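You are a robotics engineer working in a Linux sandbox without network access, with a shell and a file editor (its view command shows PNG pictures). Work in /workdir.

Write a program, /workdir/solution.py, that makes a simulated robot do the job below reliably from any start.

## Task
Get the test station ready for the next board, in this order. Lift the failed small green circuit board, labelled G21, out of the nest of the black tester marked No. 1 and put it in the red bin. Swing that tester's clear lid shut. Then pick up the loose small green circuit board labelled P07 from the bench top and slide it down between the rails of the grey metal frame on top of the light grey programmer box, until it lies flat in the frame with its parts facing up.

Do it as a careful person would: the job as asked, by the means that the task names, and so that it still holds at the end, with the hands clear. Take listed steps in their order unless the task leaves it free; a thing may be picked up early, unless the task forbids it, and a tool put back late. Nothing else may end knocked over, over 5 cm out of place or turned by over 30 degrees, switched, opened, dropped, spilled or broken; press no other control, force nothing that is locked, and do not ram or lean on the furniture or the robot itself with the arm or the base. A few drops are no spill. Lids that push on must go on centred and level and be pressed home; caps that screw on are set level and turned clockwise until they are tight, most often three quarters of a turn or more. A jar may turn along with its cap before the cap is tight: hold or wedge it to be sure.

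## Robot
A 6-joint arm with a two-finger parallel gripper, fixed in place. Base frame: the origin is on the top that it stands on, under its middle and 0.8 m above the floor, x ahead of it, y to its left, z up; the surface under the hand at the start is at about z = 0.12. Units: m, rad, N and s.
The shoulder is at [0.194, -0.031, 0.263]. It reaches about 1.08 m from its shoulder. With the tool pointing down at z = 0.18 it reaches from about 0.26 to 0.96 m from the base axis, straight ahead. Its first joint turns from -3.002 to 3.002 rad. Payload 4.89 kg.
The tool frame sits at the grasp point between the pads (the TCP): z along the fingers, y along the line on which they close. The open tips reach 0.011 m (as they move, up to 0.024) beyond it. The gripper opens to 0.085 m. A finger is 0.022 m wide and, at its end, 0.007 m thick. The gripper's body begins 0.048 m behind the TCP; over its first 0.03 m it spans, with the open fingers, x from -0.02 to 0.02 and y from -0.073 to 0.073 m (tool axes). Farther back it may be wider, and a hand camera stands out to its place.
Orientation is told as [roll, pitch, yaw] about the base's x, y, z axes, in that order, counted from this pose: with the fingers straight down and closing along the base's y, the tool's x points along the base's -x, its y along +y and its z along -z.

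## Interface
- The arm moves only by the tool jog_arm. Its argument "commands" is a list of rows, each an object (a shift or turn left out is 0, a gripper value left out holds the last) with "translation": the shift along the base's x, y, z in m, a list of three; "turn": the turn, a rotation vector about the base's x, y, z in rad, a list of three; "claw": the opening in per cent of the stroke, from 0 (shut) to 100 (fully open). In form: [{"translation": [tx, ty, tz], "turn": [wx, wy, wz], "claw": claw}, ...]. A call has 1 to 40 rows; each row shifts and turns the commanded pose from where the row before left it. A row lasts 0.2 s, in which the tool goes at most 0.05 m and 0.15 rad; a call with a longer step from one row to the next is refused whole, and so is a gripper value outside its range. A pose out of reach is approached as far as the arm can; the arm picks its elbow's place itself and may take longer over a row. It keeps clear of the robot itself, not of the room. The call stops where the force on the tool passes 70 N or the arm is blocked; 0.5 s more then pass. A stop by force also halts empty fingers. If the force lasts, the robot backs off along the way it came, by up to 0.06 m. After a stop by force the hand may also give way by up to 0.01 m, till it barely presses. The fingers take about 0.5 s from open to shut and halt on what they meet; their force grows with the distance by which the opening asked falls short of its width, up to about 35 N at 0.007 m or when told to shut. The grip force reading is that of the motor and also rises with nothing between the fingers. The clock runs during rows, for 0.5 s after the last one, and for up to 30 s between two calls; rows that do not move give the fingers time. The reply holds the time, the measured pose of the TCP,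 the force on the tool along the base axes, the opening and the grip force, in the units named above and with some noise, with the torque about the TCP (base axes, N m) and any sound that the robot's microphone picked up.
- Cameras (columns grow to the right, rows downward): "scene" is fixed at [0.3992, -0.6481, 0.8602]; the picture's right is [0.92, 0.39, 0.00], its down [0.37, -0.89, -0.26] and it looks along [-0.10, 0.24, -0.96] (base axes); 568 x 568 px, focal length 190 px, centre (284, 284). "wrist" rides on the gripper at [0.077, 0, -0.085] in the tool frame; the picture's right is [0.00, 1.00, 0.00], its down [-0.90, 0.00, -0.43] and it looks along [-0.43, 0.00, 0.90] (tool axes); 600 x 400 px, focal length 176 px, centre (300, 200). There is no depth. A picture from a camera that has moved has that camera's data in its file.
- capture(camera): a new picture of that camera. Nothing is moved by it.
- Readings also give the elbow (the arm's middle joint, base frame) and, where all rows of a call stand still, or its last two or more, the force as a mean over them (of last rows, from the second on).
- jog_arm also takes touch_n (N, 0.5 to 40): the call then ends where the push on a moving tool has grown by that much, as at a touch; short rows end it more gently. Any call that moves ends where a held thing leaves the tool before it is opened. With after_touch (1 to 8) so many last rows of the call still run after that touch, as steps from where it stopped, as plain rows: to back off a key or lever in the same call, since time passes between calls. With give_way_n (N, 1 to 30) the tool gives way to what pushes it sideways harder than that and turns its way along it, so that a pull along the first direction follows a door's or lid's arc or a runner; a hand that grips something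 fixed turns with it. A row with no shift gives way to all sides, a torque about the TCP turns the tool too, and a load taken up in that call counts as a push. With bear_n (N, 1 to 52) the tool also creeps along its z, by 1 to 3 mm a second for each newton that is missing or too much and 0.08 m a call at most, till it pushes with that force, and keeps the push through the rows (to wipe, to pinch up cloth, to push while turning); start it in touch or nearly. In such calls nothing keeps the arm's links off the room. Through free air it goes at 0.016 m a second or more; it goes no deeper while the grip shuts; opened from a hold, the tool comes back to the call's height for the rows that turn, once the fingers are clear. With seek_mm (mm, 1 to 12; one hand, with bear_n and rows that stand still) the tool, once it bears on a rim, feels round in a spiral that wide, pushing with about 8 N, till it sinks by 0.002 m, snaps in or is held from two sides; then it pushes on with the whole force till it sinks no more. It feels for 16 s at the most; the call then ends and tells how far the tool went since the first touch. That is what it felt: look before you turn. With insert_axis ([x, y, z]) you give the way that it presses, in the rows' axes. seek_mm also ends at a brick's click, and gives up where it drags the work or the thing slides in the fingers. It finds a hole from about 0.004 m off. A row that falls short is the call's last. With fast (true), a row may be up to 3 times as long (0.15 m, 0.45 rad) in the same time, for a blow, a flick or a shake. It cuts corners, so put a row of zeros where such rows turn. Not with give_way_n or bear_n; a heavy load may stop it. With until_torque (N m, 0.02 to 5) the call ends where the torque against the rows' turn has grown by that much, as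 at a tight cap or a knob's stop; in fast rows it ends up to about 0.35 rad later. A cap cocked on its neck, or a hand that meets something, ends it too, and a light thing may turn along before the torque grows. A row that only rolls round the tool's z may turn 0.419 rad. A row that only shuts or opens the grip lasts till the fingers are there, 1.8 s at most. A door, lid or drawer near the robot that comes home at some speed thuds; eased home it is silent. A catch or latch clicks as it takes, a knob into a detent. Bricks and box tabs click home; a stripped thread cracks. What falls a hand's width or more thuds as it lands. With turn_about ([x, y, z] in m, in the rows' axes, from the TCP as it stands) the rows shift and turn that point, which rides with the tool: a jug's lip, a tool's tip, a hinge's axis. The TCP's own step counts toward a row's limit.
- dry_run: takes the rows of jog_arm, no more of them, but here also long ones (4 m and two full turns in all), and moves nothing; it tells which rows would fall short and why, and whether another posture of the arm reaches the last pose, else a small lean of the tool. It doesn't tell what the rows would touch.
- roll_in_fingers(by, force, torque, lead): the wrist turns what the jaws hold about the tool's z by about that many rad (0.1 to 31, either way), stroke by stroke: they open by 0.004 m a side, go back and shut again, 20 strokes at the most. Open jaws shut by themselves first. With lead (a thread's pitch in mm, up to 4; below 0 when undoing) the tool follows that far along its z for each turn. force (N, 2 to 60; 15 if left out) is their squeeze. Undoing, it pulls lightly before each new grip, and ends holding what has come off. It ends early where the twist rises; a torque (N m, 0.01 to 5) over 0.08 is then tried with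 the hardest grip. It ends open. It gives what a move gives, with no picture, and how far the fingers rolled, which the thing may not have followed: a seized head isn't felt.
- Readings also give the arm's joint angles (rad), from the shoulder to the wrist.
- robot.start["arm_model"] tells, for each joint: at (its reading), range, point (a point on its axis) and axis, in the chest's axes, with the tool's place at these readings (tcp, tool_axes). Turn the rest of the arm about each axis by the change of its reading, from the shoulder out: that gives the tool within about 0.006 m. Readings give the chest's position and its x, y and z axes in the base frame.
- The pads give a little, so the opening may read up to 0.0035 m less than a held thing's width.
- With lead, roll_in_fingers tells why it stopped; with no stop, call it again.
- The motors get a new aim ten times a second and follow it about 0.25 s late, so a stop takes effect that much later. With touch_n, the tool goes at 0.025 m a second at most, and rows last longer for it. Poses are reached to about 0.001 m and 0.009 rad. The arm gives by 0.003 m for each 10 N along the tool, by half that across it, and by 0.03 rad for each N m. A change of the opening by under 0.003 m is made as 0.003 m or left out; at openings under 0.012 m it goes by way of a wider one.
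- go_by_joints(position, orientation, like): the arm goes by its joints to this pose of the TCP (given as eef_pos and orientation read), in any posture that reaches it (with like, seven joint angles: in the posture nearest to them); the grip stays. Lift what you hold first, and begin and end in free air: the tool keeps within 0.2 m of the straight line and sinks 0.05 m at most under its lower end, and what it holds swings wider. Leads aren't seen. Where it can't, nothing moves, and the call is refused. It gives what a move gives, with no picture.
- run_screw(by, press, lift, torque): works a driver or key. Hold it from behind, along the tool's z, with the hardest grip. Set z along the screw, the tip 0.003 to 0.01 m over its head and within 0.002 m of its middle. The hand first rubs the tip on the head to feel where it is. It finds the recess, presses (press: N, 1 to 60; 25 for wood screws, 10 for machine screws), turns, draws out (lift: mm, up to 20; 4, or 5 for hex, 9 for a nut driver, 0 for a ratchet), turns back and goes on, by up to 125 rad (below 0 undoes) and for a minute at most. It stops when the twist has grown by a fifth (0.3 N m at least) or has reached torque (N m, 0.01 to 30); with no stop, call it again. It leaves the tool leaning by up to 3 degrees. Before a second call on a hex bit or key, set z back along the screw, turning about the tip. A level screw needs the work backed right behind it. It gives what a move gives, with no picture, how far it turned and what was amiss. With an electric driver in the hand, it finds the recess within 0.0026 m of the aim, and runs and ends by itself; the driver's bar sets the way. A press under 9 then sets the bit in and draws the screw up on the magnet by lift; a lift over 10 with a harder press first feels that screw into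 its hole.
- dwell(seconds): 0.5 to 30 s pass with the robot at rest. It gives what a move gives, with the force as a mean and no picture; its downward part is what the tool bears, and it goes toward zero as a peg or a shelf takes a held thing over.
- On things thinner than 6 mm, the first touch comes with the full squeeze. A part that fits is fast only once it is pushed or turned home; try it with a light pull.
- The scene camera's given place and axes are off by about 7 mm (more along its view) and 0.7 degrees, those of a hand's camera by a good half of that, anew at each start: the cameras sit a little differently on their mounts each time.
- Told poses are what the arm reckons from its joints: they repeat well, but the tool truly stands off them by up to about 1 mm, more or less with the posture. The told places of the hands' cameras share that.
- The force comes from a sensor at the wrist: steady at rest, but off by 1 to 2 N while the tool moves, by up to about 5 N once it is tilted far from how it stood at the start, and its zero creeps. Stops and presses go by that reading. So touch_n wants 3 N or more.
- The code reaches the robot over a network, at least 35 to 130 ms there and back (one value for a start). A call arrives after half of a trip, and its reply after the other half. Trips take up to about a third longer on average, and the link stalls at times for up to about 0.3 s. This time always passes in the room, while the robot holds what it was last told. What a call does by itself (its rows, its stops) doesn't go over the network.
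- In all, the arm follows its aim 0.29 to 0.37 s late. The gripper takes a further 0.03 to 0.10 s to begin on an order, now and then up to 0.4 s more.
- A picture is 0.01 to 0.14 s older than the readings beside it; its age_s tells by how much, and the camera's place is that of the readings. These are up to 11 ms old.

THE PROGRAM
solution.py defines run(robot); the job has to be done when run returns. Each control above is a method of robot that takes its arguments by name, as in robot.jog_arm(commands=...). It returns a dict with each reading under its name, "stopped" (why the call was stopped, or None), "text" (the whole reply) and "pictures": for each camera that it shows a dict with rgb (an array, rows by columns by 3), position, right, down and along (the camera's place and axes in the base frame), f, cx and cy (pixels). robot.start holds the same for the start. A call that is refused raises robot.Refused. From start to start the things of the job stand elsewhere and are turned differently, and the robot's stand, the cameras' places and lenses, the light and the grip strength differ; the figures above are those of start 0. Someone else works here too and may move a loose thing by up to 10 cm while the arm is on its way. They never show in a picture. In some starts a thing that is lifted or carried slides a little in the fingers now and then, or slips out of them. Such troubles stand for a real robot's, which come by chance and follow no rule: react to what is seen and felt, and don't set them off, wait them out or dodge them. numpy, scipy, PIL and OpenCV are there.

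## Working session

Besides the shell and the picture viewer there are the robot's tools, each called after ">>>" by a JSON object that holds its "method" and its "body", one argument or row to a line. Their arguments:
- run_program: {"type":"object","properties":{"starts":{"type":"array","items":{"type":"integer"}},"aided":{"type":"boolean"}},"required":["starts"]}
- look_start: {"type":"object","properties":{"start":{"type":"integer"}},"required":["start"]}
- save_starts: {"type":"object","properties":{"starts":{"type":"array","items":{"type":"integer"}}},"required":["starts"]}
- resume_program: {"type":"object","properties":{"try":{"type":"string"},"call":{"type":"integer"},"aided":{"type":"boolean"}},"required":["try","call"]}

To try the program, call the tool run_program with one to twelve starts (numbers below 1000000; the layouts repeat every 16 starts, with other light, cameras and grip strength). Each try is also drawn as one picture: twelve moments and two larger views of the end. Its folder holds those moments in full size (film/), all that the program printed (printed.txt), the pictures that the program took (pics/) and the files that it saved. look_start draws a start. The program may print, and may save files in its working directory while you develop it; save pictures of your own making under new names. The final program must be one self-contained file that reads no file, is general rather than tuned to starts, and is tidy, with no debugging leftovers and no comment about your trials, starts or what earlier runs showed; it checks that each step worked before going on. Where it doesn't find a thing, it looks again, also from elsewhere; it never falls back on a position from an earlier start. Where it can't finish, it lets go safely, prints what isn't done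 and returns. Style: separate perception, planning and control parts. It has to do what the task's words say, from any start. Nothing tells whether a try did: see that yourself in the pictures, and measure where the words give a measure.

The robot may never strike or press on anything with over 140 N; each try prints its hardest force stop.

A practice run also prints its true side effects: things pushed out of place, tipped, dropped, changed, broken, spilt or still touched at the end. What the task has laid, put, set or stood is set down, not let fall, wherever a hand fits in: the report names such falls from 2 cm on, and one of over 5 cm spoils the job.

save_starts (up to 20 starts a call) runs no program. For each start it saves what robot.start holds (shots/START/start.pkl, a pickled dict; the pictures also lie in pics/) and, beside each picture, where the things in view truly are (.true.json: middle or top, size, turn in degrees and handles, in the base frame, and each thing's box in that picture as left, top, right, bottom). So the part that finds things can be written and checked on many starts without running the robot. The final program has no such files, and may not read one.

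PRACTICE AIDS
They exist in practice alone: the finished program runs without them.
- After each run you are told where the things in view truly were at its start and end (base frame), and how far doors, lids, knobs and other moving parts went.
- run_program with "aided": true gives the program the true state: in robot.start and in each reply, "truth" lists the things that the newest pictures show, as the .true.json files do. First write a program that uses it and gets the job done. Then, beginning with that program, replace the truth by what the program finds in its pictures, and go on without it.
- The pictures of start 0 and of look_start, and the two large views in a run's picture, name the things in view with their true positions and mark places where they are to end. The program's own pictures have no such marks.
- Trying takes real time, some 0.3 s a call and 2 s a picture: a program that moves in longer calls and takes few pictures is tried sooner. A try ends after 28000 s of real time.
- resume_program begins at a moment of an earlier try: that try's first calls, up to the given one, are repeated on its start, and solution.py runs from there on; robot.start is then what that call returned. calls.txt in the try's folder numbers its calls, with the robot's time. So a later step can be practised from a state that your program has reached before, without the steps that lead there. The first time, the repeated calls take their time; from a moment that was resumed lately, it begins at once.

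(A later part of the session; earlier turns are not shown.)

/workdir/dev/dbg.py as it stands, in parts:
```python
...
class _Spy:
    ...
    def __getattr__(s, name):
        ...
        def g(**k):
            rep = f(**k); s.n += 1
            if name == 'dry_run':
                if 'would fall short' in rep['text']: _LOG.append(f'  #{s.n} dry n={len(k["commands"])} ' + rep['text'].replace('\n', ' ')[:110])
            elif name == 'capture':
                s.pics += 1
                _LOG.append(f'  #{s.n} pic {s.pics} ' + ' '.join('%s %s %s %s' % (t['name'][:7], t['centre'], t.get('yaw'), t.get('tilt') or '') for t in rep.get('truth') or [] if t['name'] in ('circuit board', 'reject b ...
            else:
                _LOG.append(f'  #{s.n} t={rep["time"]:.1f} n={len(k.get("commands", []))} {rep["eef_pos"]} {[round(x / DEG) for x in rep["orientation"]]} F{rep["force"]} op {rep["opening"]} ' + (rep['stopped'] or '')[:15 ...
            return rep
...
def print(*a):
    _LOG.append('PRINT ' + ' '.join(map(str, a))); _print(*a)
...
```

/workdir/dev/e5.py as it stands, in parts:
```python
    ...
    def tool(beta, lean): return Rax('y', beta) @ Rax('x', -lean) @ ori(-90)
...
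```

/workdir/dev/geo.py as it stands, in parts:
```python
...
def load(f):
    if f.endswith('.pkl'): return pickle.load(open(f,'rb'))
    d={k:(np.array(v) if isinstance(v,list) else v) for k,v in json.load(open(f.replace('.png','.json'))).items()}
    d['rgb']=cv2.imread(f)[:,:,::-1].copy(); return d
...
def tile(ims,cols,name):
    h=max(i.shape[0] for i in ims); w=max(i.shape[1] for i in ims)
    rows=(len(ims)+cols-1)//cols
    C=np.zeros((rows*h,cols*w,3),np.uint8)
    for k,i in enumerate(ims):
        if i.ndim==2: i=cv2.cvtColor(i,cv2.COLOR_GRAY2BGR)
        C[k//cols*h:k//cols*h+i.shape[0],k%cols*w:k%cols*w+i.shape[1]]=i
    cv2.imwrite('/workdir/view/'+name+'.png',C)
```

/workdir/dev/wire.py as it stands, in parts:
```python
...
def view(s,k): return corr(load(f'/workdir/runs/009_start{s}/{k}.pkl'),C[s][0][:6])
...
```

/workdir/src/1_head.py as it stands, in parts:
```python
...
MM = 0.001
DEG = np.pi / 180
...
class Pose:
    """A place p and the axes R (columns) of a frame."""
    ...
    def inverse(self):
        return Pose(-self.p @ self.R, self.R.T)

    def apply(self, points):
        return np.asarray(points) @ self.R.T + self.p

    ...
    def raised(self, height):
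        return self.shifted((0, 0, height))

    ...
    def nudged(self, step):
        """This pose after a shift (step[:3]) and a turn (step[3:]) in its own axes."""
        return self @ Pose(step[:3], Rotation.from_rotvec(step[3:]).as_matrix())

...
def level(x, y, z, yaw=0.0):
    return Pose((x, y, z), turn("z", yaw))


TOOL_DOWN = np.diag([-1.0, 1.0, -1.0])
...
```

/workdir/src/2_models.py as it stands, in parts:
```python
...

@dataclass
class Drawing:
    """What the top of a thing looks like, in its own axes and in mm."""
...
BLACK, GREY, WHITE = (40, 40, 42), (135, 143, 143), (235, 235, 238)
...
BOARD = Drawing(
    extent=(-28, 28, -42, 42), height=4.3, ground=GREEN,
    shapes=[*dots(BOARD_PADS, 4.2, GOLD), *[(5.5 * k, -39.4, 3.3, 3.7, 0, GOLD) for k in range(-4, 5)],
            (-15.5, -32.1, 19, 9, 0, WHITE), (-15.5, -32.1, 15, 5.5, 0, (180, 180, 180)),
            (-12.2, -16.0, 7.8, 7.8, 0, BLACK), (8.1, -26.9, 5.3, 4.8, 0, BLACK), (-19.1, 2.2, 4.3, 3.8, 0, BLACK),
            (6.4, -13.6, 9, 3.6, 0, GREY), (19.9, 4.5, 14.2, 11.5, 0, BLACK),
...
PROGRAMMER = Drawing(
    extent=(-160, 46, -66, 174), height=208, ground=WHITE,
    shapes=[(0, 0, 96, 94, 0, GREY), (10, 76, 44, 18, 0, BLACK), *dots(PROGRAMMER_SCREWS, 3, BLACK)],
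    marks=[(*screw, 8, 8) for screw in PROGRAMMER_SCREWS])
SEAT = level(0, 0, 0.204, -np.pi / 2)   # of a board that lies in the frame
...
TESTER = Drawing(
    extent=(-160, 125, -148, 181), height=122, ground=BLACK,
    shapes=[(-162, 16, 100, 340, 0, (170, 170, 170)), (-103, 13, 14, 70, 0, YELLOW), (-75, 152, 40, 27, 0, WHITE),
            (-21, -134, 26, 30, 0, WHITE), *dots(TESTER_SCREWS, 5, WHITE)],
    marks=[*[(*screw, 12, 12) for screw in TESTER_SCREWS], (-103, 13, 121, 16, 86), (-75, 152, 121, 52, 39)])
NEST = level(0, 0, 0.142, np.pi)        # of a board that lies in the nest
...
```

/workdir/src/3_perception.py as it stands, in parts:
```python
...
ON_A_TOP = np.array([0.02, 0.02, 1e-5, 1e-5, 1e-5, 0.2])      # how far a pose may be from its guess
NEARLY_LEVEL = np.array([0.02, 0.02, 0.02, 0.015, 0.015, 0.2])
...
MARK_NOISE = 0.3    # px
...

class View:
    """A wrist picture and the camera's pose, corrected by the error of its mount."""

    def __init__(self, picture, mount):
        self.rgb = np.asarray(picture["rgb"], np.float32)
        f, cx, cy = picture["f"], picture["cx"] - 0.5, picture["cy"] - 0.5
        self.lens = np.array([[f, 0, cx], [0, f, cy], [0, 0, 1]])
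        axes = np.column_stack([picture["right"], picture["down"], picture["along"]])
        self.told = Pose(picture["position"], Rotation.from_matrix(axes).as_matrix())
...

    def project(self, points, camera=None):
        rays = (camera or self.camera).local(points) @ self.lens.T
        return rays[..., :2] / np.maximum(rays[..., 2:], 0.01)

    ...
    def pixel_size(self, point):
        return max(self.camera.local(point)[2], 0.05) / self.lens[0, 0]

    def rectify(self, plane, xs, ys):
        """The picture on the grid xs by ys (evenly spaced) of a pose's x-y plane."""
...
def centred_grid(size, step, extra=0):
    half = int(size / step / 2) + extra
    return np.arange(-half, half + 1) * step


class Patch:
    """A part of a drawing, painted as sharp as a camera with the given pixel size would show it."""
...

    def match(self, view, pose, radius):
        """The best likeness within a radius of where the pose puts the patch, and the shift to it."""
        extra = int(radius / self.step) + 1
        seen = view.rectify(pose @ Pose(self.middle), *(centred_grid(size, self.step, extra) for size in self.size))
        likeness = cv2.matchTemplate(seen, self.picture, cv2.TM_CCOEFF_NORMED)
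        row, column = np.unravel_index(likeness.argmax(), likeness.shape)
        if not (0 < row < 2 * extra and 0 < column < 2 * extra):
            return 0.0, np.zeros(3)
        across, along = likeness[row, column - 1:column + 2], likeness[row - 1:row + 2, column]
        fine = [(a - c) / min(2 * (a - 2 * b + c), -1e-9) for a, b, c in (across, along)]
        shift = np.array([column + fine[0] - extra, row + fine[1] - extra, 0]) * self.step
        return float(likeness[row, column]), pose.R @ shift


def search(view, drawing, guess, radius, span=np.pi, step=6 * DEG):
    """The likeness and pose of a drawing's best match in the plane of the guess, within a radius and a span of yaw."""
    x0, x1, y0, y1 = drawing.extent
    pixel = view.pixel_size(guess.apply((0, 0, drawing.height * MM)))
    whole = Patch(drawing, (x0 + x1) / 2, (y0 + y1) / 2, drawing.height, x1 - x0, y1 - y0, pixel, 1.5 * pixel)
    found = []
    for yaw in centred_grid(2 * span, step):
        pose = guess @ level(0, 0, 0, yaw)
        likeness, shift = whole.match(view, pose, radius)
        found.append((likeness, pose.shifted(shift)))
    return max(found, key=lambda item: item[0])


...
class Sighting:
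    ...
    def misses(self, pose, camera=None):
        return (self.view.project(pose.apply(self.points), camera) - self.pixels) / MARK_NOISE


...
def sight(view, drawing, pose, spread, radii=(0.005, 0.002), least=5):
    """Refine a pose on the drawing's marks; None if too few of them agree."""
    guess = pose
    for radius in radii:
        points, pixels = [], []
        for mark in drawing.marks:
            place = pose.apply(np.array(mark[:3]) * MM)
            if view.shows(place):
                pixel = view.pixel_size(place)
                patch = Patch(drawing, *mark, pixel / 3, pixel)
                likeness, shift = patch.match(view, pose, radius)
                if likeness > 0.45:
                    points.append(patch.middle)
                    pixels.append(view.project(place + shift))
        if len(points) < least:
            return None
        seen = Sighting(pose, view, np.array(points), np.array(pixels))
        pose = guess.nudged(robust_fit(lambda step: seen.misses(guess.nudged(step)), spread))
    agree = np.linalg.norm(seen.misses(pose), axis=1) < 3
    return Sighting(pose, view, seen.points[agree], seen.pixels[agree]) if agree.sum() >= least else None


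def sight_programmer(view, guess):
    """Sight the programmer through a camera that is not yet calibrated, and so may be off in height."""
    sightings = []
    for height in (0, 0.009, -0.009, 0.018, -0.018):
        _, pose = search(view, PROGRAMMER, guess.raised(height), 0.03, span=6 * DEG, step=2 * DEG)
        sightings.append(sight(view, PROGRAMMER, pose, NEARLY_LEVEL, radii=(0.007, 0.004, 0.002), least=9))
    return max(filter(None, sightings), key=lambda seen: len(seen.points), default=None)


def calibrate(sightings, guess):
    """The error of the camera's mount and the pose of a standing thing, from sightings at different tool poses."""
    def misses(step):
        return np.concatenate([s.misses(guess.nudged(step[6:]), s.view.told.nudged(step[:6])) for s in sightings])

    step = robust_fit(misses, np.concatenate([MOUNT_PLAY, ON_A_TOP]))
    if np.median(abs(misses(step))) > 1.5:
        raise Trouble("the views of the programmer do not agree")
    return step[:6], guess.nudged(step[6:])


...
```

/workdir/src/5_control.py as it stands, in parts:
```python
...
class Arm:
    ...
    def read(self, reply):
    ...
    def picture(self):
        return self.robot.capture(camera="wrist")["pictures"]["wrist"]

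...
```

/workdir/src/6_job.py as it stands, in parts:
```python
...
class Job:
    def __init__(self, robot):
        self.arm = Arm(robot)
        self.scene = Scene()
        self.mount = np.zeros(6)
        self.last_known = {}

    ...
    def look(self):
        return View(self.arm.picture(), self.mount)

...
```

```bash
cd /workdir; sed -e 's/circuit \[0.164, -0.728, 0.147\] 180.0//; s/reject  \[0.461, 0.007, 0.063\] 64.0//' runs/011_start0/log.txt | cut -c1-190
```

```text
  #2 t=2.6 n=9 [0.2705, -0.4996, 0.4502] [0, 0, 0] F[-0.6, -0.4, 0.0] op 0.0851 
  #3 pic 1     circuit [0.436, -0.177, 0.005] -26.0 
  #5 t=6.1 n=8 [0.3355, -0.4129, 0.2998] [0, 0, 0] F[-0.8, 0.2, 0.4] op 0.0851 
  #6 pic 2     circuit [0.436, -0.177, 0.005] -26.0 
sight_programmer(<0.2951 -0.4622 0.0000 yaw -0.0 tilt 0.0>) -> S19<0.2975 -0.4590 -0.0052 yaw -0.2 tilt 0.5>
  #8 t=8.6 n=3 [0.3046, -0.4625, 0.2603] [0, 0, 0] F[0.0, 0.3, 0.3] op 0.0851 
  #9 pic 3     circuit [0.436, -0.177, 0.005] -26.0 
sight_programmer(<0.2951 -0.4622 0.0000 yaw -0.0 tilt 0.0>) -> S16<0.2980 -0.4589 -0.0051 yaw -0.2 tilt 0.5>
  #11 t=15.4 n=25 [0.2343, -0.4416, 0.2798] [0, 0, -179] F[0.4, -0.2, -0.1] op 0.0851 
  #12 pic 4     circuit [0.436, -0.177, 0.005] -26.0 
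sight_programmer(<0.2951 -0.4622 0.0000 yaw -0.0 tilt 0.0>) -> S16<0.2999 -0.4673 -0.0047 yaw -0.2 tilt 0.4>
  #14 t=20.0 n=14 [0.2952, -0.4822, 0.2999] [0, -1, -90] F[-0.9, 0.6, 0.0] op 0.0851 
  #15 pic 5     circuit [0.436, -0.177, 0.005] -26.0 
sight_programmer(<0.2951 -0.4622 0.0000 yaw -0.0 tilt 0.0>) -> S16<0.3030 -0.4627 -0.0046 yaw -0.2 tilt 0.4>
calibrate([S16<0.2999 -0.4673 -0.0047 yaw -0.2 tilt 0.4>, S16<0.3030 -0.4627 -0.0046 yaw -0.2 tilt 0.4>]4, <0.2951 -0.4622 0.0000 yaw -0.0 tilt 0.0>) -> [[-0.0015  0.0017 -0.0043 -0.0037 -0.
  #17 t=25.0 n=16 [0.4602, -0.0395, 0.4004] [0, 0, 0] F[-0.3, -0.1, 0.2] op 0.0851 
  #18 pic 6     circuit [0.436, -0.177, 0.005] -26.0 
find_bin() -> <0.4617 0.0048 0.0000 yaw 64.3 tilt 0.0>
  #20 t=26.7 n=4 [0.5053, 0.0042, 0.3396] [1, 0, 0] F[-0.3, -0.1, 0.4] op 0.0851 
  #21 pic 7     circuit [0.436, -0.177, 0.005] -26.0 
find_bin() -> <0.4616 0.0056 0.0000 yaw 64.0 tilt 0.0>
  #23 t=33.4 n=29 [0.1595, -0.7486, 0.3301] [0, 0, -90] F[-0.4, -0.2, 0.8] op 0.0851 
  #24 pic 8     circuit [0.436, -0.177, 0.005] -26.0  circuit [0.213, -1.048, 0.442] 180.0  circuit [0.287, -1.048, 0.442] -179.0  circuit [0.361, -1.048, 0.442] -180.0  circuit [0.139, -1.1
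find_tester() -> None
  #25 pic 9     circuit [0.436, -0.177, 0.005] -26.0  circuit [0.213, -1.048, 0.442] 180.0  circuit [0.287, -1.048, 0.442] -179.0  circuit [0.361, -1.048, 0.442] -180.0  circuit [0.139, -1.1
sight_board(<0.1626 -0.7301 0.1420 yaw 179.6 tilt 0.0>, 0.0400) -> <0.1619 -0.7298 0.1420 yaw 179.5 tilt 0.0>
read_label(<0.1619 -0.7298 0.1420 yaw 179.5 tilt 0.0>, [G21, P07]) -> G21
find_board(G21) -> <0.1619 -0.7298 0.1420 yaw 179.5 tilt 0.0>
  #26 t=35.1 n=1 [0.1599, -0.7486, 0.3301] [0, 0, -90] F[-0.2, 0.0, 0.5] op 0.0672 
  #28 t=36.5 n=3 [0.1621, -0.7099, 0.3301] [0, -12, -91] F[-1.5, 0.3, -0.5] op 0.0672 
  #29 t=38.4 n=6 [0.1626, -0.7094, 0.2197] [0, -12, -90] F[-1.1, 1.2, 0.6] op 0.0672 
  #30 pic 10     circuit [0.436, -0.177, 0.005] -26.0  circuit [0.213, -1.048, 0.442] 180.0  circuit [0.287, -1.048, 0.442] -179.0 
sight_board(<0.1619 -0.7298 0.1420 yaw 179.5 tilt 0.0>, 0.0150) -> <0.1616 -0.7298 0.1420 yaw 179.4 tilt 0.0>
  #31 t=39.7 n=2 [0.1618, -0.7095, 0.1797] [0, -12, -91] F[-1.0, 1.5, 0.5] op 0.0672 
  #32 pic 11     circuit [0.436, -0.177, 0.005] -26.0  circuit [0.213, -1.048, 0.442] 180.0  circuit [0.287, -1.048, 0.442] -179.0 
sight_board(<0.1616 -0.7298 0.1420 yaw 179.4 tilt 0.0>, 0.0150) -> <0.1616 -0.7291 0.1420 yaw 179.4 tilt 0.0>
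  #33 t=40.9 n=1 [0.1616, -0.7092, 0.1717] [0, -12, -91] F[-1.5, 1.7, 0.6] op 0.0672 
  #34 t=42.4 n=4 [0.162, -0.7087, 0.1601] [0, -12, -91] F[-1.1, 1.7, 0.6] op 0.0672 
feel(<0.1618 -0.7090 0.1598 yaw -90.6 tilt 168.0>) -> 0.0005
  #35 t=43.5 n=1 [0.1619, -0.7086, 0.1604] [0, -12, -91] F[-1.2, 1.2, 1.1] op 0.0564 
  #36 t=45.2 n=5 [0.1618, -0.7087, 0.1896] [0, -12, -91] F[-1.1, 0.8, -0.8] op 0.0564 
  #37 pic 12 circuit [0.162, -0.728, 0.176] -180.0    circuit [0.436, -0.177, 0.005] -26.0  circuit [0.213, -1.048, 0.442] 180.0  circuit [0.287, -1.048, 0.442] -179.0 
sight_held_board(<0.1615 -0.7292 0.1712 yaw 179.4 tilt 0.0>) -> <0.1597 -0.7289 0.1715 yaw 179.9 tilt 0.3>
pick(G21, <0.1619 -0.7298 0.1420 yaw 179.5 tilt 0.0>) -> None
  #39 t=48.8 n=12 [0.209, -0.4035, 0.2552] [0, -12, -91] F[-1.0, 1.2, -0.8] op 0.0564 
  #41 t=54.7 n=25 [0.4535, -0.0115, 0.1987] [0, 8, 64] F[-0.7, 0.7, -0.2] op 0.0564 
  #42 pic 13 circuit [0.459, 0.001, 0.18] -25.0 20   circuit [0.436, -0.177, 0.005] -26.0 
sight_held_board(<0.4607 -0.0008 0.1747 yaw -25.4 tilt 19.9>) -> <0.4571 -0.0020 0.1750 yaw -25.5 tilt 19.9>
find_bin(197, <0.4616 0.0056 0.0000 yaw 64.0 tilt 0.0>) -> <0.4616 0.0056 0.0000 yaw 64.0 tilt 0.0>
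  #43 t=62.1 n=26 [0.4531, -0.0116, 0.0427] [0, 8, 64] F[-0.6, 0.9, -0.1] op 0.0564 
feel(<0.4533 -0.0115 0.0434 yaw 64.0 tilt 172.0>, 0.0060) -> 0.0007
  #44 t=63.2 n=1 [0.4531, -0.0116, 0.0426] [0, 8, 64] F[-0.6, 1.2, 0.3] op 0.0672 
  #45 t=65.5 n=8 [0.453, -0.0116, 0.1978] [0, 8, 64] F[-0.1, 0.9, -0.9] op 0.0672 
put_in_bin() -> None
  #46 pic 14 circuit [0.457, -0.001, 0.009] -25.0    circuit [0.436, -0.177, 0.005] -26.0 
sight_board(<0.4566 -0.0021 0.0040 yaw -24.9 tilt 0.0>, 0.0400) -> <0.4563 -0.0023 0.0040 yaw -25.4 tilt 0.0>
read_label(<0.4563 -0.0023 0.0040 yaw -25.4 tilt 0.0>, [G21, P07]) -> G21
find_board(G21) -> <0.4563 -0.0023 0.0040 yaw -25.4 tilt 0.0>
  #47 t=66.8 n=1 [0.4531, -0.0116, 0.1976] [0, 8, 64] F[-0.4, 0.9, -0.9] op 0.0239 
  #49 t=73.6 n=29 [0.4622, -0.7005, 0.3051] [-31, -17, -80] F[-0.6, 2.7, -1.7] op 0.0239 
  #50 t=77.5 n=14 [0.4266, -0.727, 0.2391] [-32, -17, -80] F[-0.3, 2.0, -1.3] op 0.0239 
feel(<0.4253 -0.7277 0.2398 yaw -90.4 tilt 144.5>, 0.0060) -> 0.0016
  #51 t=78.7 n=1 [0.4258, -0.7269, 0.2399] [-32, -17, -80] F[-3.6, 3.3, 0.8] op 0.0076 
take_handle(2.2340) -> True
  #52 t=85.6 n=31 [0.1207, -0.7259, 0.2268] [0, -20, -90] F[-3.4, -3.7, -3.9] op 0.008 
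  #53 t=86.5 n=1 [0.1203, -0.726, 0.2256] [0, -20, -90] F[-2.9, -2.1, -1.6] op 0.008 
  #54 t=87.4 n=1 [0.1199, -0.726, 0.2248] [0, -20, -90] F[-1.6, -5.9, 0.2] op 0.008 
  #55 t=88.3 n=1 [0.1195, -0.7262, 0.2241] [0, -20, -90] F[0.6, -4.3, 2.1] op 0.008 
  #56 t=89.2 n=1 [0.119, -0.726, 0.2226] [0, -20, -90] F[-0.4, -4.1, 2.7] op 0.008 
  #57 t=90.1 n=1 [0.1182, -0.7263, 0.2204] [0, -20, -90] F[-0.2, -3.8, 4.0] op 0.008 heard: click
  #58 t=91.0 n=1 [0.1181, -0.7263, 0.2203] [0, -20, -90] F[0.9, -3.9, 1.2] op 0.008 
swing_and_latch(2.2340) -> True
  #59 t=93.0 n=1 [0.1181, -0.7263, 0.2203] [0, -20, -90] F[-1.5, 2.2, 0.3] op 0.0265 
  #60 t=94.7 n=5 [0.1175, -0.6966, 0.2922] [0, -20, -90] F[-1.8, 1.9, -0.2] op 0.0265 
  #62 t=98.9 n=17 [0.4397, -0.2208, 0.3202] [0, 0, 0] F[0.3, -0.6, -0.1] op 0.0265 
  #63 pic 15 circuit [0.457, -0.001, 0.009] -25.0    circuit [0.436, -0.177, 0.005] -26.0 
sight_board(<0.4387 -0.5045 0.0920 yaw -0.0 tilt 0.0>, 0.0400) -> None
sight_board(<0.4315 -0.1784 0.0000 yaw -0.0 tilt 0.0>, 0.0400) -> <0.4349 -0.1785 0.0000 yaw -26.4 tilt 0.0>
read_label(<0.4349 -0.1785 0.0000 yaw -26.4 tilt 0.0>, [G21, P07]) -> P07
find_board(P07) -> <0.4349 -0.1785 0.0000 yaw -26.4 tilt 0.0>
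seated(<0.4349 -0.1785 0.0000 yaw -26.4 tilt 0.0>) -> False
  #64 t=100.3 n=1 [0.4398, -0.2208, 0.3203] [0, 0, 0] F[0.0, -0.6, 0.1] op 0.0672 
  #66 t=102.9 n=9 [0.4288, -0.1923, 0.3206] [0, 0, 64] F[0.2, -0.2, 0.0] op 0.0672 
  #67 pic 16 circuit [0.457, -0.001, 0.009] -25.0    circuit [0.436, -0.177, 0.005] -26.0 
find_bin(218, <0.4616 0.0056 0.0000 yaw 64.0 tilt 0.0>) -> <0.4622 0.0078 0.0000 yaw 63.5 tilt 0.0>
pick RAISED the bin has been moved
PRINT P07: the bin has been moved
  #68 t=104.2 n=2 [0.4281, -0.1925, 0.3406] [0, 0, 64] F[0.2, -0.1, -0.3] op 0.0672 
  #69 pic 17 circuit [0.457, -0.001, 0.009] -25.0    circuit [0.436, -0.177, 0.005] -26.0 
sight_board(<0.4349 -0.1785 0.0000 yaw -26.4 tilt 0.0>, 0.0400) -> <0.4358 -0.1786 0.0029 yaw -27.3 tilt 11.9>
read_label(<0.4358 -0.1786 0.0029 yaw -27.3 tilt 11.9>, [G21, P07]) -> P07
find_board(P07) -> <0.4358 -0.1786 0.0029 yaw -27.3 tilt 11.9>
seated(<0.4358 -0.1786 0.0029 yaw -27.3 tilt 11.9>) -> False
  #70 t=105.3 n=1 [0.4281, -0.1925, 0.3404] [0, 0, 64] F[-0.2, -0.2, -0.4] op 0.0672 
  #72 t=106.7 n=3 [0.4255, -0.1897, 0.3408] [-12, 3, 61] F[-0.9, 0.6, 0.3] op 0.0672 
  #73 pic 18 circuit [0.457, -0.001, 0.009] -25.0    circuit [0.436, -0.177, 0.005] -26.0 
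find_bin(218, <0.4622 0.0078 0.0000 yaw 63.5 tilt 0.0>) -> <0.4622 0.0078 0.0000 yaw 63.5 tilt 0.0>
  #74 t=110.1 n=13 [0.4254, -0.1896, 0.0812] [-12, 3, 61] F[-1.3, 0.4, 1.0] op 0.0672 
  #75 pic 19 circuit [0.457, -0.001, 0.009] -25.0    circuit [0.436, -0.177, 0.005] -26.0 
sight_board(<0.4358 -0.1786 0.0029 yaw -27.3 tilt 11.9>, 0.0150) -> <0.4349 -0.1789 0.0003 yaw -26.4 tilt 0.6>
  #76 t=111.6 n=3 [0.4279, -0.1919, 0.0416] [-1, 5, 64] F[-0.7, 0.7, 0.9] op 0.0672 
  #77 pic 20 circuit [0.457, -0.001, 0.009] -25.0    circuit [0.436, -0.177, 0.005] -26.0 
sight_board(<0.4349 -0.1789 0.0003 yaw -26.4 tilt 0.6>, 0.0150) -> <0.4348 -0.1789 0.0003 yaw -26.5 tilt 0.6>
  #78 t=112.8 n=1 [0.4286, -0.1911, 0.0327] [0, 6, 64] F[-0.8, 0.8, 0.7] op 0.0672 
  #79 t=114.8 n=6 [0.429, -0.1922, 0.0181] [0, 5, 63] F[0.2, 0.6, 1.4] op 0.0672 stopped in row 6: the force on the tool changed by as much as was asked; the commanded pose now lies on the r
feel(<0.4283 -0.1915 0.0154 yaw 63.5 tilt 174.5>) -> 0.0029
  #80 t=115.8 n=1 [0.4289, -0.1919, 0.0214] [-1, 5, 63] F[-0.2, 0.7, -0.5] op 0.0672 
  #81 t=116.9 n=1 [0.429, -0.192, 0.0216] [-1, 5, 63] F[0.0, 0.7, 0.6] op 0.0564 
  #82 t=118.6 n=5 [0.4287, -0.1916, 0.0511] [-1, 5, 63] F[-0.1, 0.6, -0.7] op 0.0564 
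  #83 pic 21 circuit [0.457, -0.001, 0.009] -25.0    circuit [0.436, -0.177, 0.035] -26.0 
sight_held_board(<0.4345 -0.1785 0.0298 yaw -26.5 tilt 0.6>) -> <0.4344 -0.1785 0.0297 yaw -26.5 tilt 0.7>
pick(P07, <0.4358 -0.1786 0.0029 yaw -27.3 tilt 11.9>) -> None
  #85 t=122.9 n=16 [0.2849, -0.4649, 0.258] [0, 6, 0] F[0.9, 0.3, -0.7] op 0.0564 
  #86 pic 22 circuit [0.457, -0.001, 0.009] -25.0    circuit [0.301, -0.464, 0.242] -90.0 1
sight_held_board(<0.2991 -0.4639 0.2366 yaw -90.2 tilt 0.3>) -> <0.2987 -0.4662 0.2369 yaw -90.2 tilt 0.3>
  #87 t=124.7 n=4 [0.285, -0.4617, 0.2392] [0, 6, 0] F[0.5, 0.7, -0.5] op 0.0564 
  #88 t=126.2 n=3 [0.2856, -0.4618, 0.233] [0, 6, 0] F[0.3, 0.2, 0.2] op 0.0564 stopped in row 3: the force on the tool changed by as much as was asked; the commanded pose now lies on the ro
feel(<0.2852 -0.4619 0.2309 yaw -0.4 tilt 174.3>) -> 0.0021
  #89 pic 23 circuit [0.457, -0.001, 0.009] -25.0    circuit [0.302, -0.461, 0.217] -90.0 1
sight_held_board(<0.2992 -0.4632 0.2118 yaw -90.2 tilt 0.3>) -> <0.2992 -0.4633 0.2118 yaw -90.2 tilt 0.1>
  #90 t=127.6 n=1 [0.2856, -0.4618, 0.2329] [0, 6, 0] F[0.4, 0.0, -0.1] op 0.0633 
  #91 t=128.9 n=3 [0.2854, -0.4616, 0.2835] [0, 6, 0] F[0.2, 0.5, -1.2] op 0.0633 
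put_in_frame() -> None
  #92 pic 24 circuit [0.457, -0.001, 0.009] -25.0    circuit [0.301, -0.461, 0.209] -90.0 
sight_board(<0.2989 -0.4634 0.2040 yaw -90.2 tilt 0.0>, 0.0400) -> <0.2995 -0.4633 0.2040 yaw -90.8 tilt 0.0>
read_label(<0.2995 -0.4633 0.2040 yaw -90.8 tilt 0.0>, [G21, P07]) -> P07
find_board(P07) -> <0.2995 -0.4633 0.2040 yaw -90.8 tilt 0.0>
seated(<0.2995 -0.4633 0.2040 yaw -90.8 tilt 0.0>) -> True
PRINT The job is done.
  #93 t=130.6 n=3 [0.2858, -0.4619, 0.3795] [0, 6, 0] F[0.5, 0.4, -0.8] op 0.0633 
```

```bash
cd /workdir; cat > dev/lib.py <<'E'
import sys,pickle,time,json,glob,re
exec(''.join(open(f).read() for f in sorted(glob.glob('/workdir/src/[1-6]_*.py'))))
np.set_printoptions(precision=4,suppress=True,linewidth=200)
def sp(P): return P and f'<{P.p} yaw {P.yaw/DEG:.1f} tilt {P.tilt/DEG:.1f}>'
def loadpic(f):
    if f.endswith('.pkl'): return pickle.load(open(f,'rb'))
    d=json.load(open(f.replace('.png','.json'))); d['rgb']=cv2.imread(f)[:,:,::-1].copy(); return d
def tile(ims,cols,name='a'):
    h=max(i.shape[0] for i in ims); w=max(i.shape[1] for i in ims); rows=(len(ims)+cols-1)//cols
    C=np.zeros((rows*h,cols*w,3),np.uint8)
    for k,i in enumerate(ims): C[k//cols*h:k//cols*h+i.shape[0],k%cols*w:k%cols*w+i.shape[1]]=np.clip(i,0,255)[...,::-1] if i.ndim==3 else i[...,None]
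    cv2.imwrite('/workdir/view/'+name+'.png',C)
E
cat > /tmp/x.py <<'E'
exec(open('/workdir/dev/lib.py').read())
for f in [f'runs/009_start0/{k}.pkl' for k in 'v0 f0 f2 f3 t0 t2 b0 b1 p1'.split()]+[f'runs/010_start0/q{k}.pkl' for k in (0,3,4,5,6,7,8)]:
    p=loadpic(f); v=View(p,np.zeros(6)); T=Pose(p['eef'],Rotation.from_euler('xyz',p['ori']).as_matrix()@TOOL_DOWN)
    c=T.inverse()@v.told; print(f[-7:],p['ori'],c.p*1000,Rotation.from_matrix(c.R).as_euler('zyx',degrees=True))
E
python /tmp/x.py; ls runs/011_start0/pics | head -8; cat runs/011_start0/pics/001_wrist.json | head -c 600
```

```text
/v0.pkl [0.001, 0.002, -0.002] [ 78.5697  -0.8712 -85.6439] [ 89.9226 -25.4496   0.0234]
/f0.pkl [0.0, 0.002, -0.002] [ 78.7699  -0.4572 -85.2426] [ 89.9128 -25.5061   0.0265]
/f2.pkl [-0.002, -0.002, -1.576] [ 75.7222  -1.7656 -85.3483] [ 89.9425 -25.5053  -0.0237]
/f3.pkl [0.004, 0.005, -3.14] [ 75.3275   0.761  -85.4221] [ 89.9093 -25.5638  -0.0267]
/t0.pkl [-0.005, 0.0, -1.573] [ 75.9974  -1.6945 -85.3926] [ 89.9101 -25.4997   0.0472]
/t2.pkl [0.002, 0.005, -1.574] [ 75.923   -1.3712 -85.3244] [ 89.9472 -25.5521   0.0166]
/b0.pkl [0.005, 0.002, 0.002] [ 78.5723  -0.4175 -85.1462] [ 90.0209 -25.5191   0.0847]
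/b1.pkl [-0.005, 0.002, -1.573] [ 76.0677  -1.4915 -84.8416] [ 89.9688 -25.5758   0.1028]
/p1.pkl [0.002, 0.0, 0.002] [ 78.3024  -0.9724 -85.5021] [ 89.9944 -25.4171   0.0366]
/q0.pkl [0.001, 0.004, 1.117] [ 78.0589   1.3429 -85.2871] [ 89.9676 -25.432   -0.01  ]
/q3.pkl [0.0, -0.005, 1.124] [ 78.543    1.1967 -85.3938] [ 89.9859 -25.4274  -0.0082]
/q4.pkl [0.0, -0.005, 1.124] [ 78.1833   1.3695 -85.192 ] [ 89.9866 -25.4172  -0.0068]
/q5.pkl [-0.002, -0.005, 1.124] [ 77.8728   1.0148 -85.2926] [ 89.9786 -25.4196  -0.1198]
/q6.pkl [0.004, 0.002, -0.005] [ 78.4676  -0.5497 -85.4461] [ 89.9418 -25.444    0.0825]
/q7.pkl [0.002, 0.001, 0.005] [ 78.3909  -0.7378 -85.3233] [ 89.9642 -25.454    0.0471]
/q8.pkl [0.002, 0.001, 0.005] [ 78.4911  -0.7369 -85.5232] [ 89.9775 -25.4668   0.0651]
000_scene.json
000_scene.png
000_wrist.json
000_wrist.png
003_wrist.json
003_wrist.png
007_wrist.json
007_wrist.pngcat: runs/011_start0/pics/001_wrist.json: No such file or directory
```

```bash
cd /workdir; python - <<'E'
s=open('src/3_perception.py').read()
a=s.index('class View:'); b=s.index('    def project(')
s=s[:a]+'''def told_mount(picture, tool):
    """The wrist camera's pose in the tool's axes, as the robot tells it."""
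    axes = np.column_stack([picture["right"], picture["down"], picture["along"]])
    return tool.inverse() @ Pose(picture["position"], Rotation.from_matrix(axes).as_matrix())


class View:
    """A wrist picture, taken at a pose of the tool."""

    def __init__(self, picture, tool, mount):
        self.rgb = np.asarray(picture["rgb"], np.float32)
        f, cx, cy = picture["f"], picture["cx"] - 0.5, picture["cy"] - 0.5
        self.lens = np.array([[f, 0, cx], [0, f, cy], [0, 0, 1]])
        self.tool, self.camera = tool, tool @ mount

'''+s[b:]
s=s.replace('''def calibrate(sightings, guess):
    """The error of the camera's mount and the pose of a standing thing, from sightings at different tool poses."""''','''def calibrate(sightings, mount, guess):
    """The camera's true mount and the pose of a standing thing, from sightings of it at different tool poses."""''')
s=s.replace('s.view.told.nudged(step[:6])','s.view.camera.nudged(step[:6])').replace('return step[:6], guess.nudged(step[6:])','return mount.nudged(step[:6]), guess.nudged(step[6:])')
open('src/3_perception.py','w').write(s)
s=open('src/6_job.py').read()
s=s.replace('self.mount = np.zeros(6)','self.mount = told_mount(robot.start["pictures"]["wrist"], self.arm.pose)')
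s=s.replace('View(self.arm.picture(), self.mount)','View(self.arm.picture(), self.arm.pose, self.mount)').replace('calibrate(sightings, guess)','calibrate(sightings, self.mount, guess)')
open('src/6_job.py','w').write(s)
E
cat >> dev/lib.py <<'E'
def toolof(p): return Pose(p['eef'],Rotation.from_euler('xyz',p['ori']).as_matrix()@TOOL_DOWN)
E
cat > /tmp/x.py <<'E'
exec(open('/workdir/dev/lib.py').read())
OFF={0:(0,0),1:(-0.1,-0.05),5:(-0.05,0),6:(-0.05,-0.05)}
M={}
for s in OFF:
    P=[loadpic(f'runs/009_start{s}/f{k}.pkl') for k in range(4)]; F0=level(0.301+OFF[s][0],-0.462+OFF[s][1],0)
    print(s,[ (told_mount(p,toolof(p)).p*1000).round(1) for p in P])
    m0=told_mount(P[0],toolof(P[0]))
    for mode in ('tool','told'):
        V=[View(p,toolof(p),m0 if mode=='tool' else told_mount(p,toolof(p))) for p in P]
        S=[sight_programmer(v,F0) for v in V]
        m,F=calibrate(S,m0,F0); d=m0.inverse()@m
        r=np.concatenate([q.misses(F,q.view.camera@d) for q in S])*MARK_NOISE
        print('  ',mode,[len(q.points) for q in S],(F.p-F0.p)*1000,round(F.yaw/DEG,2),(m.p*1000).round(1),'rms',r.std().round(3),np.median(abs(r)).round(3))
        if mode=='tool': M[s]=(m.p,m.R,F.p,F.R)
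pickle.dump(M,open('dev/mounts.pkl','wb'))
E
python /tmp/x.py
```

```text
0 [array([ 78.8,  -0.5, -85.2]), array([ 78.3,  -0.8, -85.1]), array([ 75.7,  -1.8, -85.3]), array([ 75.3,   0.8, -85.4])]Traceback (most recent call last):
  File "/tmp/x.py", line 11, in <module>
    m,F=calibrate(S,m0,F0); d=m0.inverse()@m
        ~~~~~~~~~^^^^^^^^^
  File "<string>", line 368, in calibrate
  File "<string>", line 327, in robust_fit
    return func(*args, **kwargs)
    vector_fun = VectorFunction(
        fun_wrapped,
    ...<6 lines>...
        workers=workers
    )
    self._update_fun()
    ~~~~~~~~~~~~~~~~^^
    self.f = self.fun_wrapped(xp_copy(self.x))
             ~~~~~~~~~~~~~~~~^^^^^^^^^^^^^^^^^
    return np.atleast_1d(self.fun(x))
                         ~~~~~~~~^^^
    return self.f(x, *self.args, **self.kwargs)
           ~~~~~~^^^^^^^^^^^^^^^^^^^^^^^^^^^^^^
  File "<string>", line 327, in <lambda>
  File "<string>", line 366, in misses
AttributeError: 'NoneType' object has no attribute 'misses'
```

```bash
cd /workdir; cat > /tmp/y.py <<'E'
exec(open('/workdir/dev/lib.py').read())
OFF={0:(0,0),1:(-0.1,-0.05),5:(-0.05,0),6:(-0.05,-0.05)}
for s in OFF:
    P=[loadpic(f'runs/009_start{s}/f{k}.pkl') for k in range(4)]; F0=level(0.301+OFF[s][0],-0.462+OFF[s][1],0)
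    m0=told_mount(P[0],toolof(P[0]))
    for k,p in enumerate(P):
        v=View(p,toolof(p),m0); out=[]
        for h in (0,0.009,-0.009,0.018,-0.018):
            l,pose=search(v,PROGRAMMER,F0.raised(h),0.03,6*DEG,2*DEG); q=sight(v,PROGRAMMER,pose,NEARLY_LEVEL,radii=(0.007,0.004,0.002),least=9)
            out.append(f'{l:.2f} {((pose.p-F0.p)*1000)[:2].round()} {pose.yaw/DEG:.0f} n={q and len(q.points)}')
        print(s,k,' | '.join(out))
E
python /tmp/y.py
```

```text
0 0 0.47 [16.  1.] 6 n=None | 0.00 [0. 0.] -6 n=None | 0.52 [16.  4.] 4 n=None | 0.00 [0. 0.] -6 n=None | 0.56 [2. 9.] -2 n=None
0 1 0.55 [ 2. -2.] -6 n=None | 0.47 [ 6. -6.] -6 n=None | 0.61 [2. 3.] 2 n=16 | 0.40 [ 18. -15.] 2 n=None | 0.67 [ 5. 10.] -2 n=None
0 2 0.47 [3. 4.] -0 n=16 | 0.00 [0. 0.] -6 n=None | 0.53 [3. 2.] -0 n=16 | 0.00 [0. 0.] -6 n=None | 0.55 [1. 3.] -0 n=16
0 3 0.51 [ 6. -4.] -0 n=16 | 0.42 [12. -5.] -2 n=None | 0.56 [ 2. -2.] -0 n=16 | 0.00 [0. 0.] -6 n=None | 0.60 [-0.  3.] -2 n=None
1 0 0.66 [-1. -3.] -0 n=18 | 0.61 [-0. -6.] 2 n=18 | 0.68 [-1.  3.] -2 n=None | 0.51 [13. -7.] 6 n=None | 0.71 [-0.  7.] -4 n=None
1 1 0.66 [ 2. -2.] 2 n=17 | 0.59 [-6. -5.] -0 n=17 | 0.69 [4. 5.] -0 n=17 | 0.50 [-1. -8.] -6 n=None | 0.71 [ 6. 10.] -4 n=None
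1 2 0.59 [-3.  2.] -0 n=15 | 0.54 [-3.  3.] -0 n=15 | 0.61 [-5.  5.] -2 n=None | 0.00 [0. 0.] -6 n=None | 0.62 [-6.  5.] -2 n=None
1 3 0.56 [2. 4.] -0 n=15 | 0.49 [6. 1.] -0 n=15 | 0.59 [-0. 10.] -2 n=None | 0.40 [24.  0.] -4 n=None | 0.63 [-2. 15.] -4 n=None
5 0 0.76 [2. 5.] 2 n=18 | 0.71 [-3.  2.] -0 n=18 | 0.77 [ 2. 10.] -0 n=18 | 0.61 [-1.  1.] -0 n=18 | 0.78 [ 2. 15.] -2 n=None
5 1 0.74 [2. 4.] 2 n=17 | 0.69 [-7.  2.] -2 n=17 | 0.76 [ 4. 11.] -0 n=17 | 0.61 [-3.  1.] -6 n=None | 0.76 [ 7. 16.] -2 n=None
5 2 0.72 [4. 2.] -0 n=15 | 0.68 [4. 4.] -0 n=15 | 0.74 [0. 4.] -4 n=None | 0.00 [0. 0.] -6 n=None | 0.75 [0. 4.] -4 n=15
5 3 0.57 [ 1. -3.] -0 n=15 | 0.51 [ 5. -5.] -0 n=15 | 0.60 [-2.  3.] -2 n=None | 0.41 [16. -5.] -2 n=None | 0.64 [-4.  8.] -4 n=None
6 0 0.63 [ 1. 10.] -2 n=18 | 0.60 [2. 4.] 2 n=18 | 0.66 [ 2. 14.] -4 n=None | 0.56 [1. 0.] 2 n=18 | 0.66 [ 5. 19.] -4 n=None
6 1 0.68 [ 5. 12.] -0 n=None | 0.65 [2. 5.] 2 n=17 | 0.69 [ 8. 18.] -2 n=None | 0.59 [-6.  1.] -0 n=17 | 0.69 [21. 23.] -0 n=None
6 2 0.66 [1. 5.] -2 n=None | 0.64 [3. 3.] -0 n=16 | 0.66 [-1.  5.] -2 n=9 | 0.59 [2. 3.] -0 n=16 | 0.62 [9. 6.] 2 n=None
6 3 0.65 [-1.  6.] -2 n=None | 0.61 [ 2. -1.] -0 n=16 | 0.67 [-3. 10.] -4 n=None | 0.54 [ 5. -4.] -0 n=16 | 0.69 [-5. 16.] -6 n=None
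```

```bash
cd /workdir; python - <<'E'
s=open('src/3_perception.py').read()
a=s.index('    def match(self'); b=s.index('def search(')
s=s[:a]+'''    def likeness(self, view, pose, radius):
        """How well the patch matches, for each shift within a radius of where the pose puts it."""
        extra = int(radius / self.step) + 1
        seen = view.rectify(pose @ Pose(self.middle), *(centred_grid(size, self.step, extra) for size in self.size))
        return cv2.matchTemplate(seen, self.picture, cv2.TM_CCOEFF_NORMED)


def peak(likeness, step):
    """The top of a map of likeness and the shift to it from the map's middle; 0 if it lies on the rim."""
    row, column = np.unravel_index(likeness.argmax(), likeness.shape)
    middle = len(likeness) // 2
    if not (0 < row < 2 * middle and 0 < column < 2 * middle):
        return 0.0, np.zeros(3)
    across, along = likeness[row, column - 1:column + 2], likeness[row - 1:row + 2, column]
    fine = [(a - c) / min(2 * (a - 2 * b + c), -1e-9) for a, b, c in (across, along)]
    return float(likeness[row, column]), np.array([column + fine[0] - middle, row + fine[1] - middle, 0]) * step


def best_match(view, patches, guesses, radius):
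    """The likeness and the pose, within a radius of one of the guesses, at which the patches together match best."""
    found = []
    for guess in guesses:
        likeness, shift = peak(np.mean([patch.likeness(view, guess, radius) for patch in patches], axis=0),
                               patches[0].step)
        found.append((likeness, guess @ Pose(shift)))
    return max(found, key=lambda item: item[0])


def turned(pose, span, step):
    return [pose @ level(0, 0, 0, yaw) for yaw in centred_grid(2.001 * span, step)]


'''+s[b:]
a=s.index('    found = []\n    for yaw in centred_grid(2 * span'); b=s.index('@dataclass\nclass Sighting')
s=s[:a]+'''    return best_match(view, [whole], turned(guess, span, step), radius)


'''+s[b:]
s=s.replace('''                likeness, shift = patch.match(view, pose, radius)
''','''                likeness, shift = peak(patch.likeness(view, pose, radius), patch.step)
''').replace('view.project(place + shift)','view.project(place + pose.R @ shift)')
a=s.index('    sightings = []\n    for height in'); b=s.index('def calibrate(')
s=s[:a]+'''    pixel = view.pixel_size(guess.apply(SEAT.p))
    screws = [Patch(PROGRAMMER, *mark, pixel, 1.5 * pixel) for mark in PROGRAMMER.marks]
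    guesses = [pose.raised(height) for pose in turned(guess, 6 * DEG, 2 * DEG) for height in centred_grid(0.05, 0.006)]
    _, pose = best_match(view, screws, guesses, 0.03)
    return sight(view, PROGRAMMER, pose, NEARLY_LEVEL, least=9)


'''+s[b:]
open('src/3_perception.py','w').write(s)
s=open('src/2_models.py').read()
s=s.replace('''    extent=(-160, 46, -66, 174), height=208, ground=WHITE,
    shapes=[(0, 0, 96, 94, 0, GREY),''','''    extent=(-160, 62, -86, 192), height=204, ground=GREY,
    shapes=[(-63.5, 53, 223, 250, 0, WHITE), (0, 0, 96, 94, 0, GREY),''')
open('src/2_models.py','w').write(s)
E
cat >> /tmp/x.py <<'E'
    p=loadpic(f'runs/009_start{s}/v0.pkl'); v=View(p,toolof(p),m0); l,G=search(v,PROGRAMMER,level(*v.camera.p[:2],0),0.25); print('   survey',l,(G.p-F0.p)*1000,G.yaw/DEG)
E
time python /tmp/x.py
```

```text
  File "/tmp/x.py", line 16
    p=loadpic(f'runs/009_start{s}/v0.pkl'); v=View(p,toolof(p),m0); l,G=search(v,PROGRAMMER,level(*v.camera.p[:2],0),0.25); print('   survey',l,(G.p-F0.p)*1000,G.yaw/DEG)
IndentationError: unexpected indent

real	0m0.026s
user	0m0.022s
sys	0m0.004s
```

```bash
cd /workdir; python - <<'E'
L=open('/tmp/x.py').read().split('\n'); L=L[:14]+[L[15],L[14]]; open('/tmp/x.py','w').write('\n'.join(L)+'\n')
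E
time python /tmp/x.py 2>&1 | tail -20
```

```text
0 [array([ 78.8,  -0.5, -85.2]), array([ 78.3,  -0.8, -85.1]), array([ 75.7,  -1.8, -85.3]), array([ 75.3,   0.8, -85.4])]
   tool [18, 16, 16, 16] [-0.1422 -0.3144 -0.0001] 0.37 [ 76.6  -1.7 -90. ] rms 0.145 0.102
   told [18, 16, 16, 16] [-1.9363 -1.1963  0.    ] 0.33 [ 78.6  -2.1 -90. ] rms 0.138 0.075
   survey 0.7823530435562134 [-3.5835  1.3465  0.    ] -0.0
1 [array([ 74.8,  -0.2, -85.3]), array([ 75. ,  -0.5, -85.2]), array([ 76.3,   1.8, -85.4]), array([ 78.7,   0.4, -85.4])]
   tool [18, 17, 15, 15] [-0.2544 -0.1499  0.0001] -0.24 [ 75.1   2.4 -80.9] rms 0.141 0.076
   told [18, 17, 15, 15] [ 1.6638 -0.2004  0.0001] 0.19 [ 72.5   2.1 -81. ] rms 0.164 0.075
   survey 0.7432291507720947 [-2.1587 -3.4419  0.    ] -0.0
5 [array([ 77. ,   1.5, -85.3]), array([ 77.1,   1.7, -85.2]), array([ 78.6,  -0.5, -85.4]), array([ 76.7,  -1.1, -85.1])]
   tool [18, 17, 15, 15] [0.2115 0.411  0.    ] 0.3 [ 77.   -1.6 -82.6] rms 0.168 0.089
   told [18, 17, 15, 15] [ 0.208   1.7018 -0.    ] 0.25 [ 77.1  -0.6 -82.7] rms 0.139 0.078
   survey 0.7665442228317261 [-0.9475  3.3363  0.    ] -0.0
6 [array([ 78. ,   0.8, -85.3]), array([ 77.9,   0.8, -85.5]), array([ 77.7,  -0.9, -85.2]), array([ 75.7,  -0.7, -85. ])]
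   tool [18, 17, 16, 16] [ 0.061 -0.094 -0.   ] 0.13 [ 76.5  -2.4 -71. ] rms 0.145 0.096
   told [18, 17, 16, 16] [-1.0981  0.469  -0.    ] -0.16 [ 77.6  -1.3 -71.1] rms 0.113 0.077
   survey 0.7678564190864563 [-0.7122  5.9655  0.    ] -0.0
real	0m46.648s
user	0m46.912s
sys	0m0.204s
```

```bash
cd /workdir; cat > dev/bundle.py <<'E'
exec(open('/workdir/dev/lib.py').read())
OFF={0:(0,0),1:(-0.1,-0.05),5:(-0.05,0),6:(-0.05,-0.05)}
M=pickle.load(open('dev/mounts.pkl','rb'))
obs=[]  # start, kind, picture id, tool, view, mark idx, pixel
poses={}
def add(s,kind,key,v,q,D):
    marks=np.array([m[:3] for m in D.marks])*MM
    poses.setdefault((s,kind,key),q.pose)
    obs.append((s,kind,key,v,[int(np.argmin(np.linalg.norm(marks-p,axis=1))) for p in q.points],q.pixels))
for s in OFF:
    m=Pose(M[s][0],M[s][1]); F=level(0.301+OFF[s][0],-0.462+OFF[s][1],0); T=F@level(-0.137,-0.266,0)
    V=lambda k,r='009':(lambda p:View(p,toolof(p),m))(loadpic(f'runs/{r}_start{s}/{k}.pkl'))
    for k in ('f0','f1','f2','f3','v0','v1'):
        v=V(k); q=sight(v,PROGRAMMER,F,ON_A_TOP); 
        if q: add(s,'P',0,v,q,PROGRAMMER); poses[s,'P',0]=F
    for k in ('t0','t1','t3','t4'):
        v=V(k); q=sight(v,TESTER,T,ON_A_TOP,least=4); 
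        if q: add(s,'T',0,v,q,TESTER); poses[s,'T',0]=T
    for k in ('t1','t2','t3'):
        v=V(k); q=sight(v,BOARD,T@NEST,ON_A_TOP); add(s,'B',0,v,q,BOARD)
    t=[t for t in loadpic(f'runs/009_start{s}/p1.pkl')['truth'] if t['name']=='circuit board' and t['centre'][2]<0.1][0]
    B=level(*t['centre'][:2],0,t['yaw']*DEG)
    for v in [V('p1')]+([V(k,'010') for k in('q1','q2','q3')] if s==0 else []):
        q=sight(v,BOARD,B,ON_A_TOP); add(s,'B',1,v,q,BOARD)
    if s==0:
        v=V('q10','010'); q=sight(v,BOARD,F@SEAT,ON_A_TOP); add(s,'B',2,v,q,BOARD)
D={'P':PROGRAMMER,'T':TESTER,'B':BOARD}; keys=list(poses); S=list(OFF)
def unpack(x):
    i=0; d={}
    for k in D: n=len(D[k].marks); d[k]=x[i:i+3*n].reshape(n,3); i+=3*n
    mm=x[i:i+24].reshape(4,6); i+=24
    pp=x[i:i+3*len(keys)].reshape(-1,3); i+=3*len(keys)
    return d,mm,pp,x[i:].reshape(-1,6)
views=list({id(o[3]):o[3] for o in obs}.values())
def f(x):
    d,mm,pp,vv=unpack(x); r=[]
    for s,kind,key,v,idx,pix in obs:
        P=poses[s,kind,key]@level(*pp[keys.index((s,kind,key))][:2]*MM,0,pp[keys.index((s,kind,key))][2]*MM)
        X=(np.array([m[:3] for m in D[kind].marks])+d[kind])[idx]*MM
        r.append(((v.project(P.apply(X),v.tool.nudged(vv[views.index(v)]*MM)@(v.tool.inverse()@v.camera).nudged(mm[S.index(s)]*MM))-pix)/0.12).ravel())
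    w={'P':np.array([[10,10,10]]*8+[[.5,.5,.5]]*11),'T':0.4,'B':np.array([2,2,0.5])}
    r+=[(d[k]*w[k]).ravel() for k in D]+[mm.ravel()*0.05,(vv/[.15,.15,.15,.7,.7,.7]).ravel()]
    r+=[pp[j]*([0.2,0.2,0.01] if k[1]=='B' else [3,3,2]) for j,k in enumerate(keys)]
    return np.concatenate(r)
n=3*sum(len(D[k].marks) for k in D)+24+3*len(keys)+6*len(views)
o=least_squares(f,np.zeros(n),loss='soft_l1',max_nfev=12); d,mm,pp,vv=unpack(o.x)
for k in D:
    print(k)
    for m,e in zip(D[k].marks,d[k]): print('  ',m[:3],e.round(2))
print(mm.round(2)); print([(k,p.round(2).tolist()) for k,p in zip(keys,pp) if k[1]!='B']); print(np.median(abs(o.fun)),vv.std(0))
E
time python dev/bundle.py
```

```text
P
   (-39, -39, 212) [0.11 0.01 0.02]
   (-39, 39, 212) [-0.04 -0.11 -0.03]
   (-13, -39, 212) [0.06 0.06 0.01]
   (-13, 39, 212) [-0.03 -0.07 -0.08]
   (13, -39, 212) [ 0.08  0.05 -0.08]
   (13, 39, 212) [-0.05 -0.05  0.02]
   (39, -39, 212) [ 0.07  0.12 -0.02]
   (39, 39, 212) [-0.11  0.06  0.  ]
   (-59, -18, 200) [ 0.15 -0.07  0.08]
   (-59, 12, 200) [ 0.08 -0.12 -0.03]
   (-59, 37, 200) [-0.02 -0.14 -0.04]
   (-59, 72, 200) [-0.1  -0.15  0.08]
   (-71, 87, 200) [-0.13 -0.23  0.18]
   (-83, 87, 200) [-0.12 -0.19  0.05]
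   (-71, 100, 200) [-0.14 -0.21  0.12]
   (39, 169, 200) [-0.36 -0.01  0.36]
   (-35, 90, 209) [-0.13 -0.16  0.34]
   (41, 90, 209) [-0.14  0.16 -0.25]
   (41, 64, 209) [-0.08  0.08 -0.21]
T
   (-32, 90.4, 131.5) [ 0.16 -0.27  0.16]
   (-32, -79.7, 131.5) [ 0.42 -0.21  0.34]
   (48, 90.4, 131.5) [ 0.09 -0.13  0.33]
   (48, -79.7, 131.5) [0.55 0.07 0.38]
   (96.4, 28.7, 125) [ 0.5  -0.3  -0.16]
   (96.4, -51.2, 125) [ 0.74 -0.15 -0.07]
   (-103, 13, 121) [-0.3   0.06  0.09]
   (-75, 152, 121) [-0. -0. -0.]
B
   (-8.8, 26.2, 9.3) [ 0.02  0.57 -0.19]
   (-12.2, -16, 4.8) [-0.   -0.05 -0.11]
   (8.1, -26.9, 4.8) [-0.14 -0.14  0.05]
   (-19.1, 2.2, 4.8) [ 0.12 -0.23  0.  ]
   (-15.5, -32.1, 4.3) [-0.06  0.16  0.18]
   (12.3, -37, 4.3) [ 0.09 -0.26 -0.2 ]
   (16.3, -15, 4.3) [ 0.2   0.18 -0.13]
   (-0.3, 2, 4.3) [-0.27 -0.22 -0.05]
[[ 0.01  0.09 -0.06 -0.05 -0.86  2.09]
 [-0.03 -0.12  0.04  0.33  1.02 -2.55]
 [-0.02  0.01  0.02 -0.13 -0.28  1.67]
 [ 0.03 -0.05  0.11  0.13 -0.36 -0.06]]
[((0, 'P', 0), [-0.08, -0.4, 1.5]), ((0, 'T', 0), [0.29, -0.42, 0.35]), ((1, 'P', 0), [-0.17, -0.07, -2.11]), ((1, 'T', 0), [0.12, -0.16, -0.59]), ((5, 'P', 0), [0.18, 0.26, 0.95]), ((5, 'T', 0), [0.75, 0.06, 0.42]), ((6, 'P', 0), [0.06, -0.14, -0.0]), ((6, 'T', 0), [0.48, -0.15, -0.16])]
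0.33314739921467645 [0.1884 0.1609 0.1182 0.0596 0.0574 0.1898]
real	0m26.425s
user	0m29.136s
sys	0m0.256s
```

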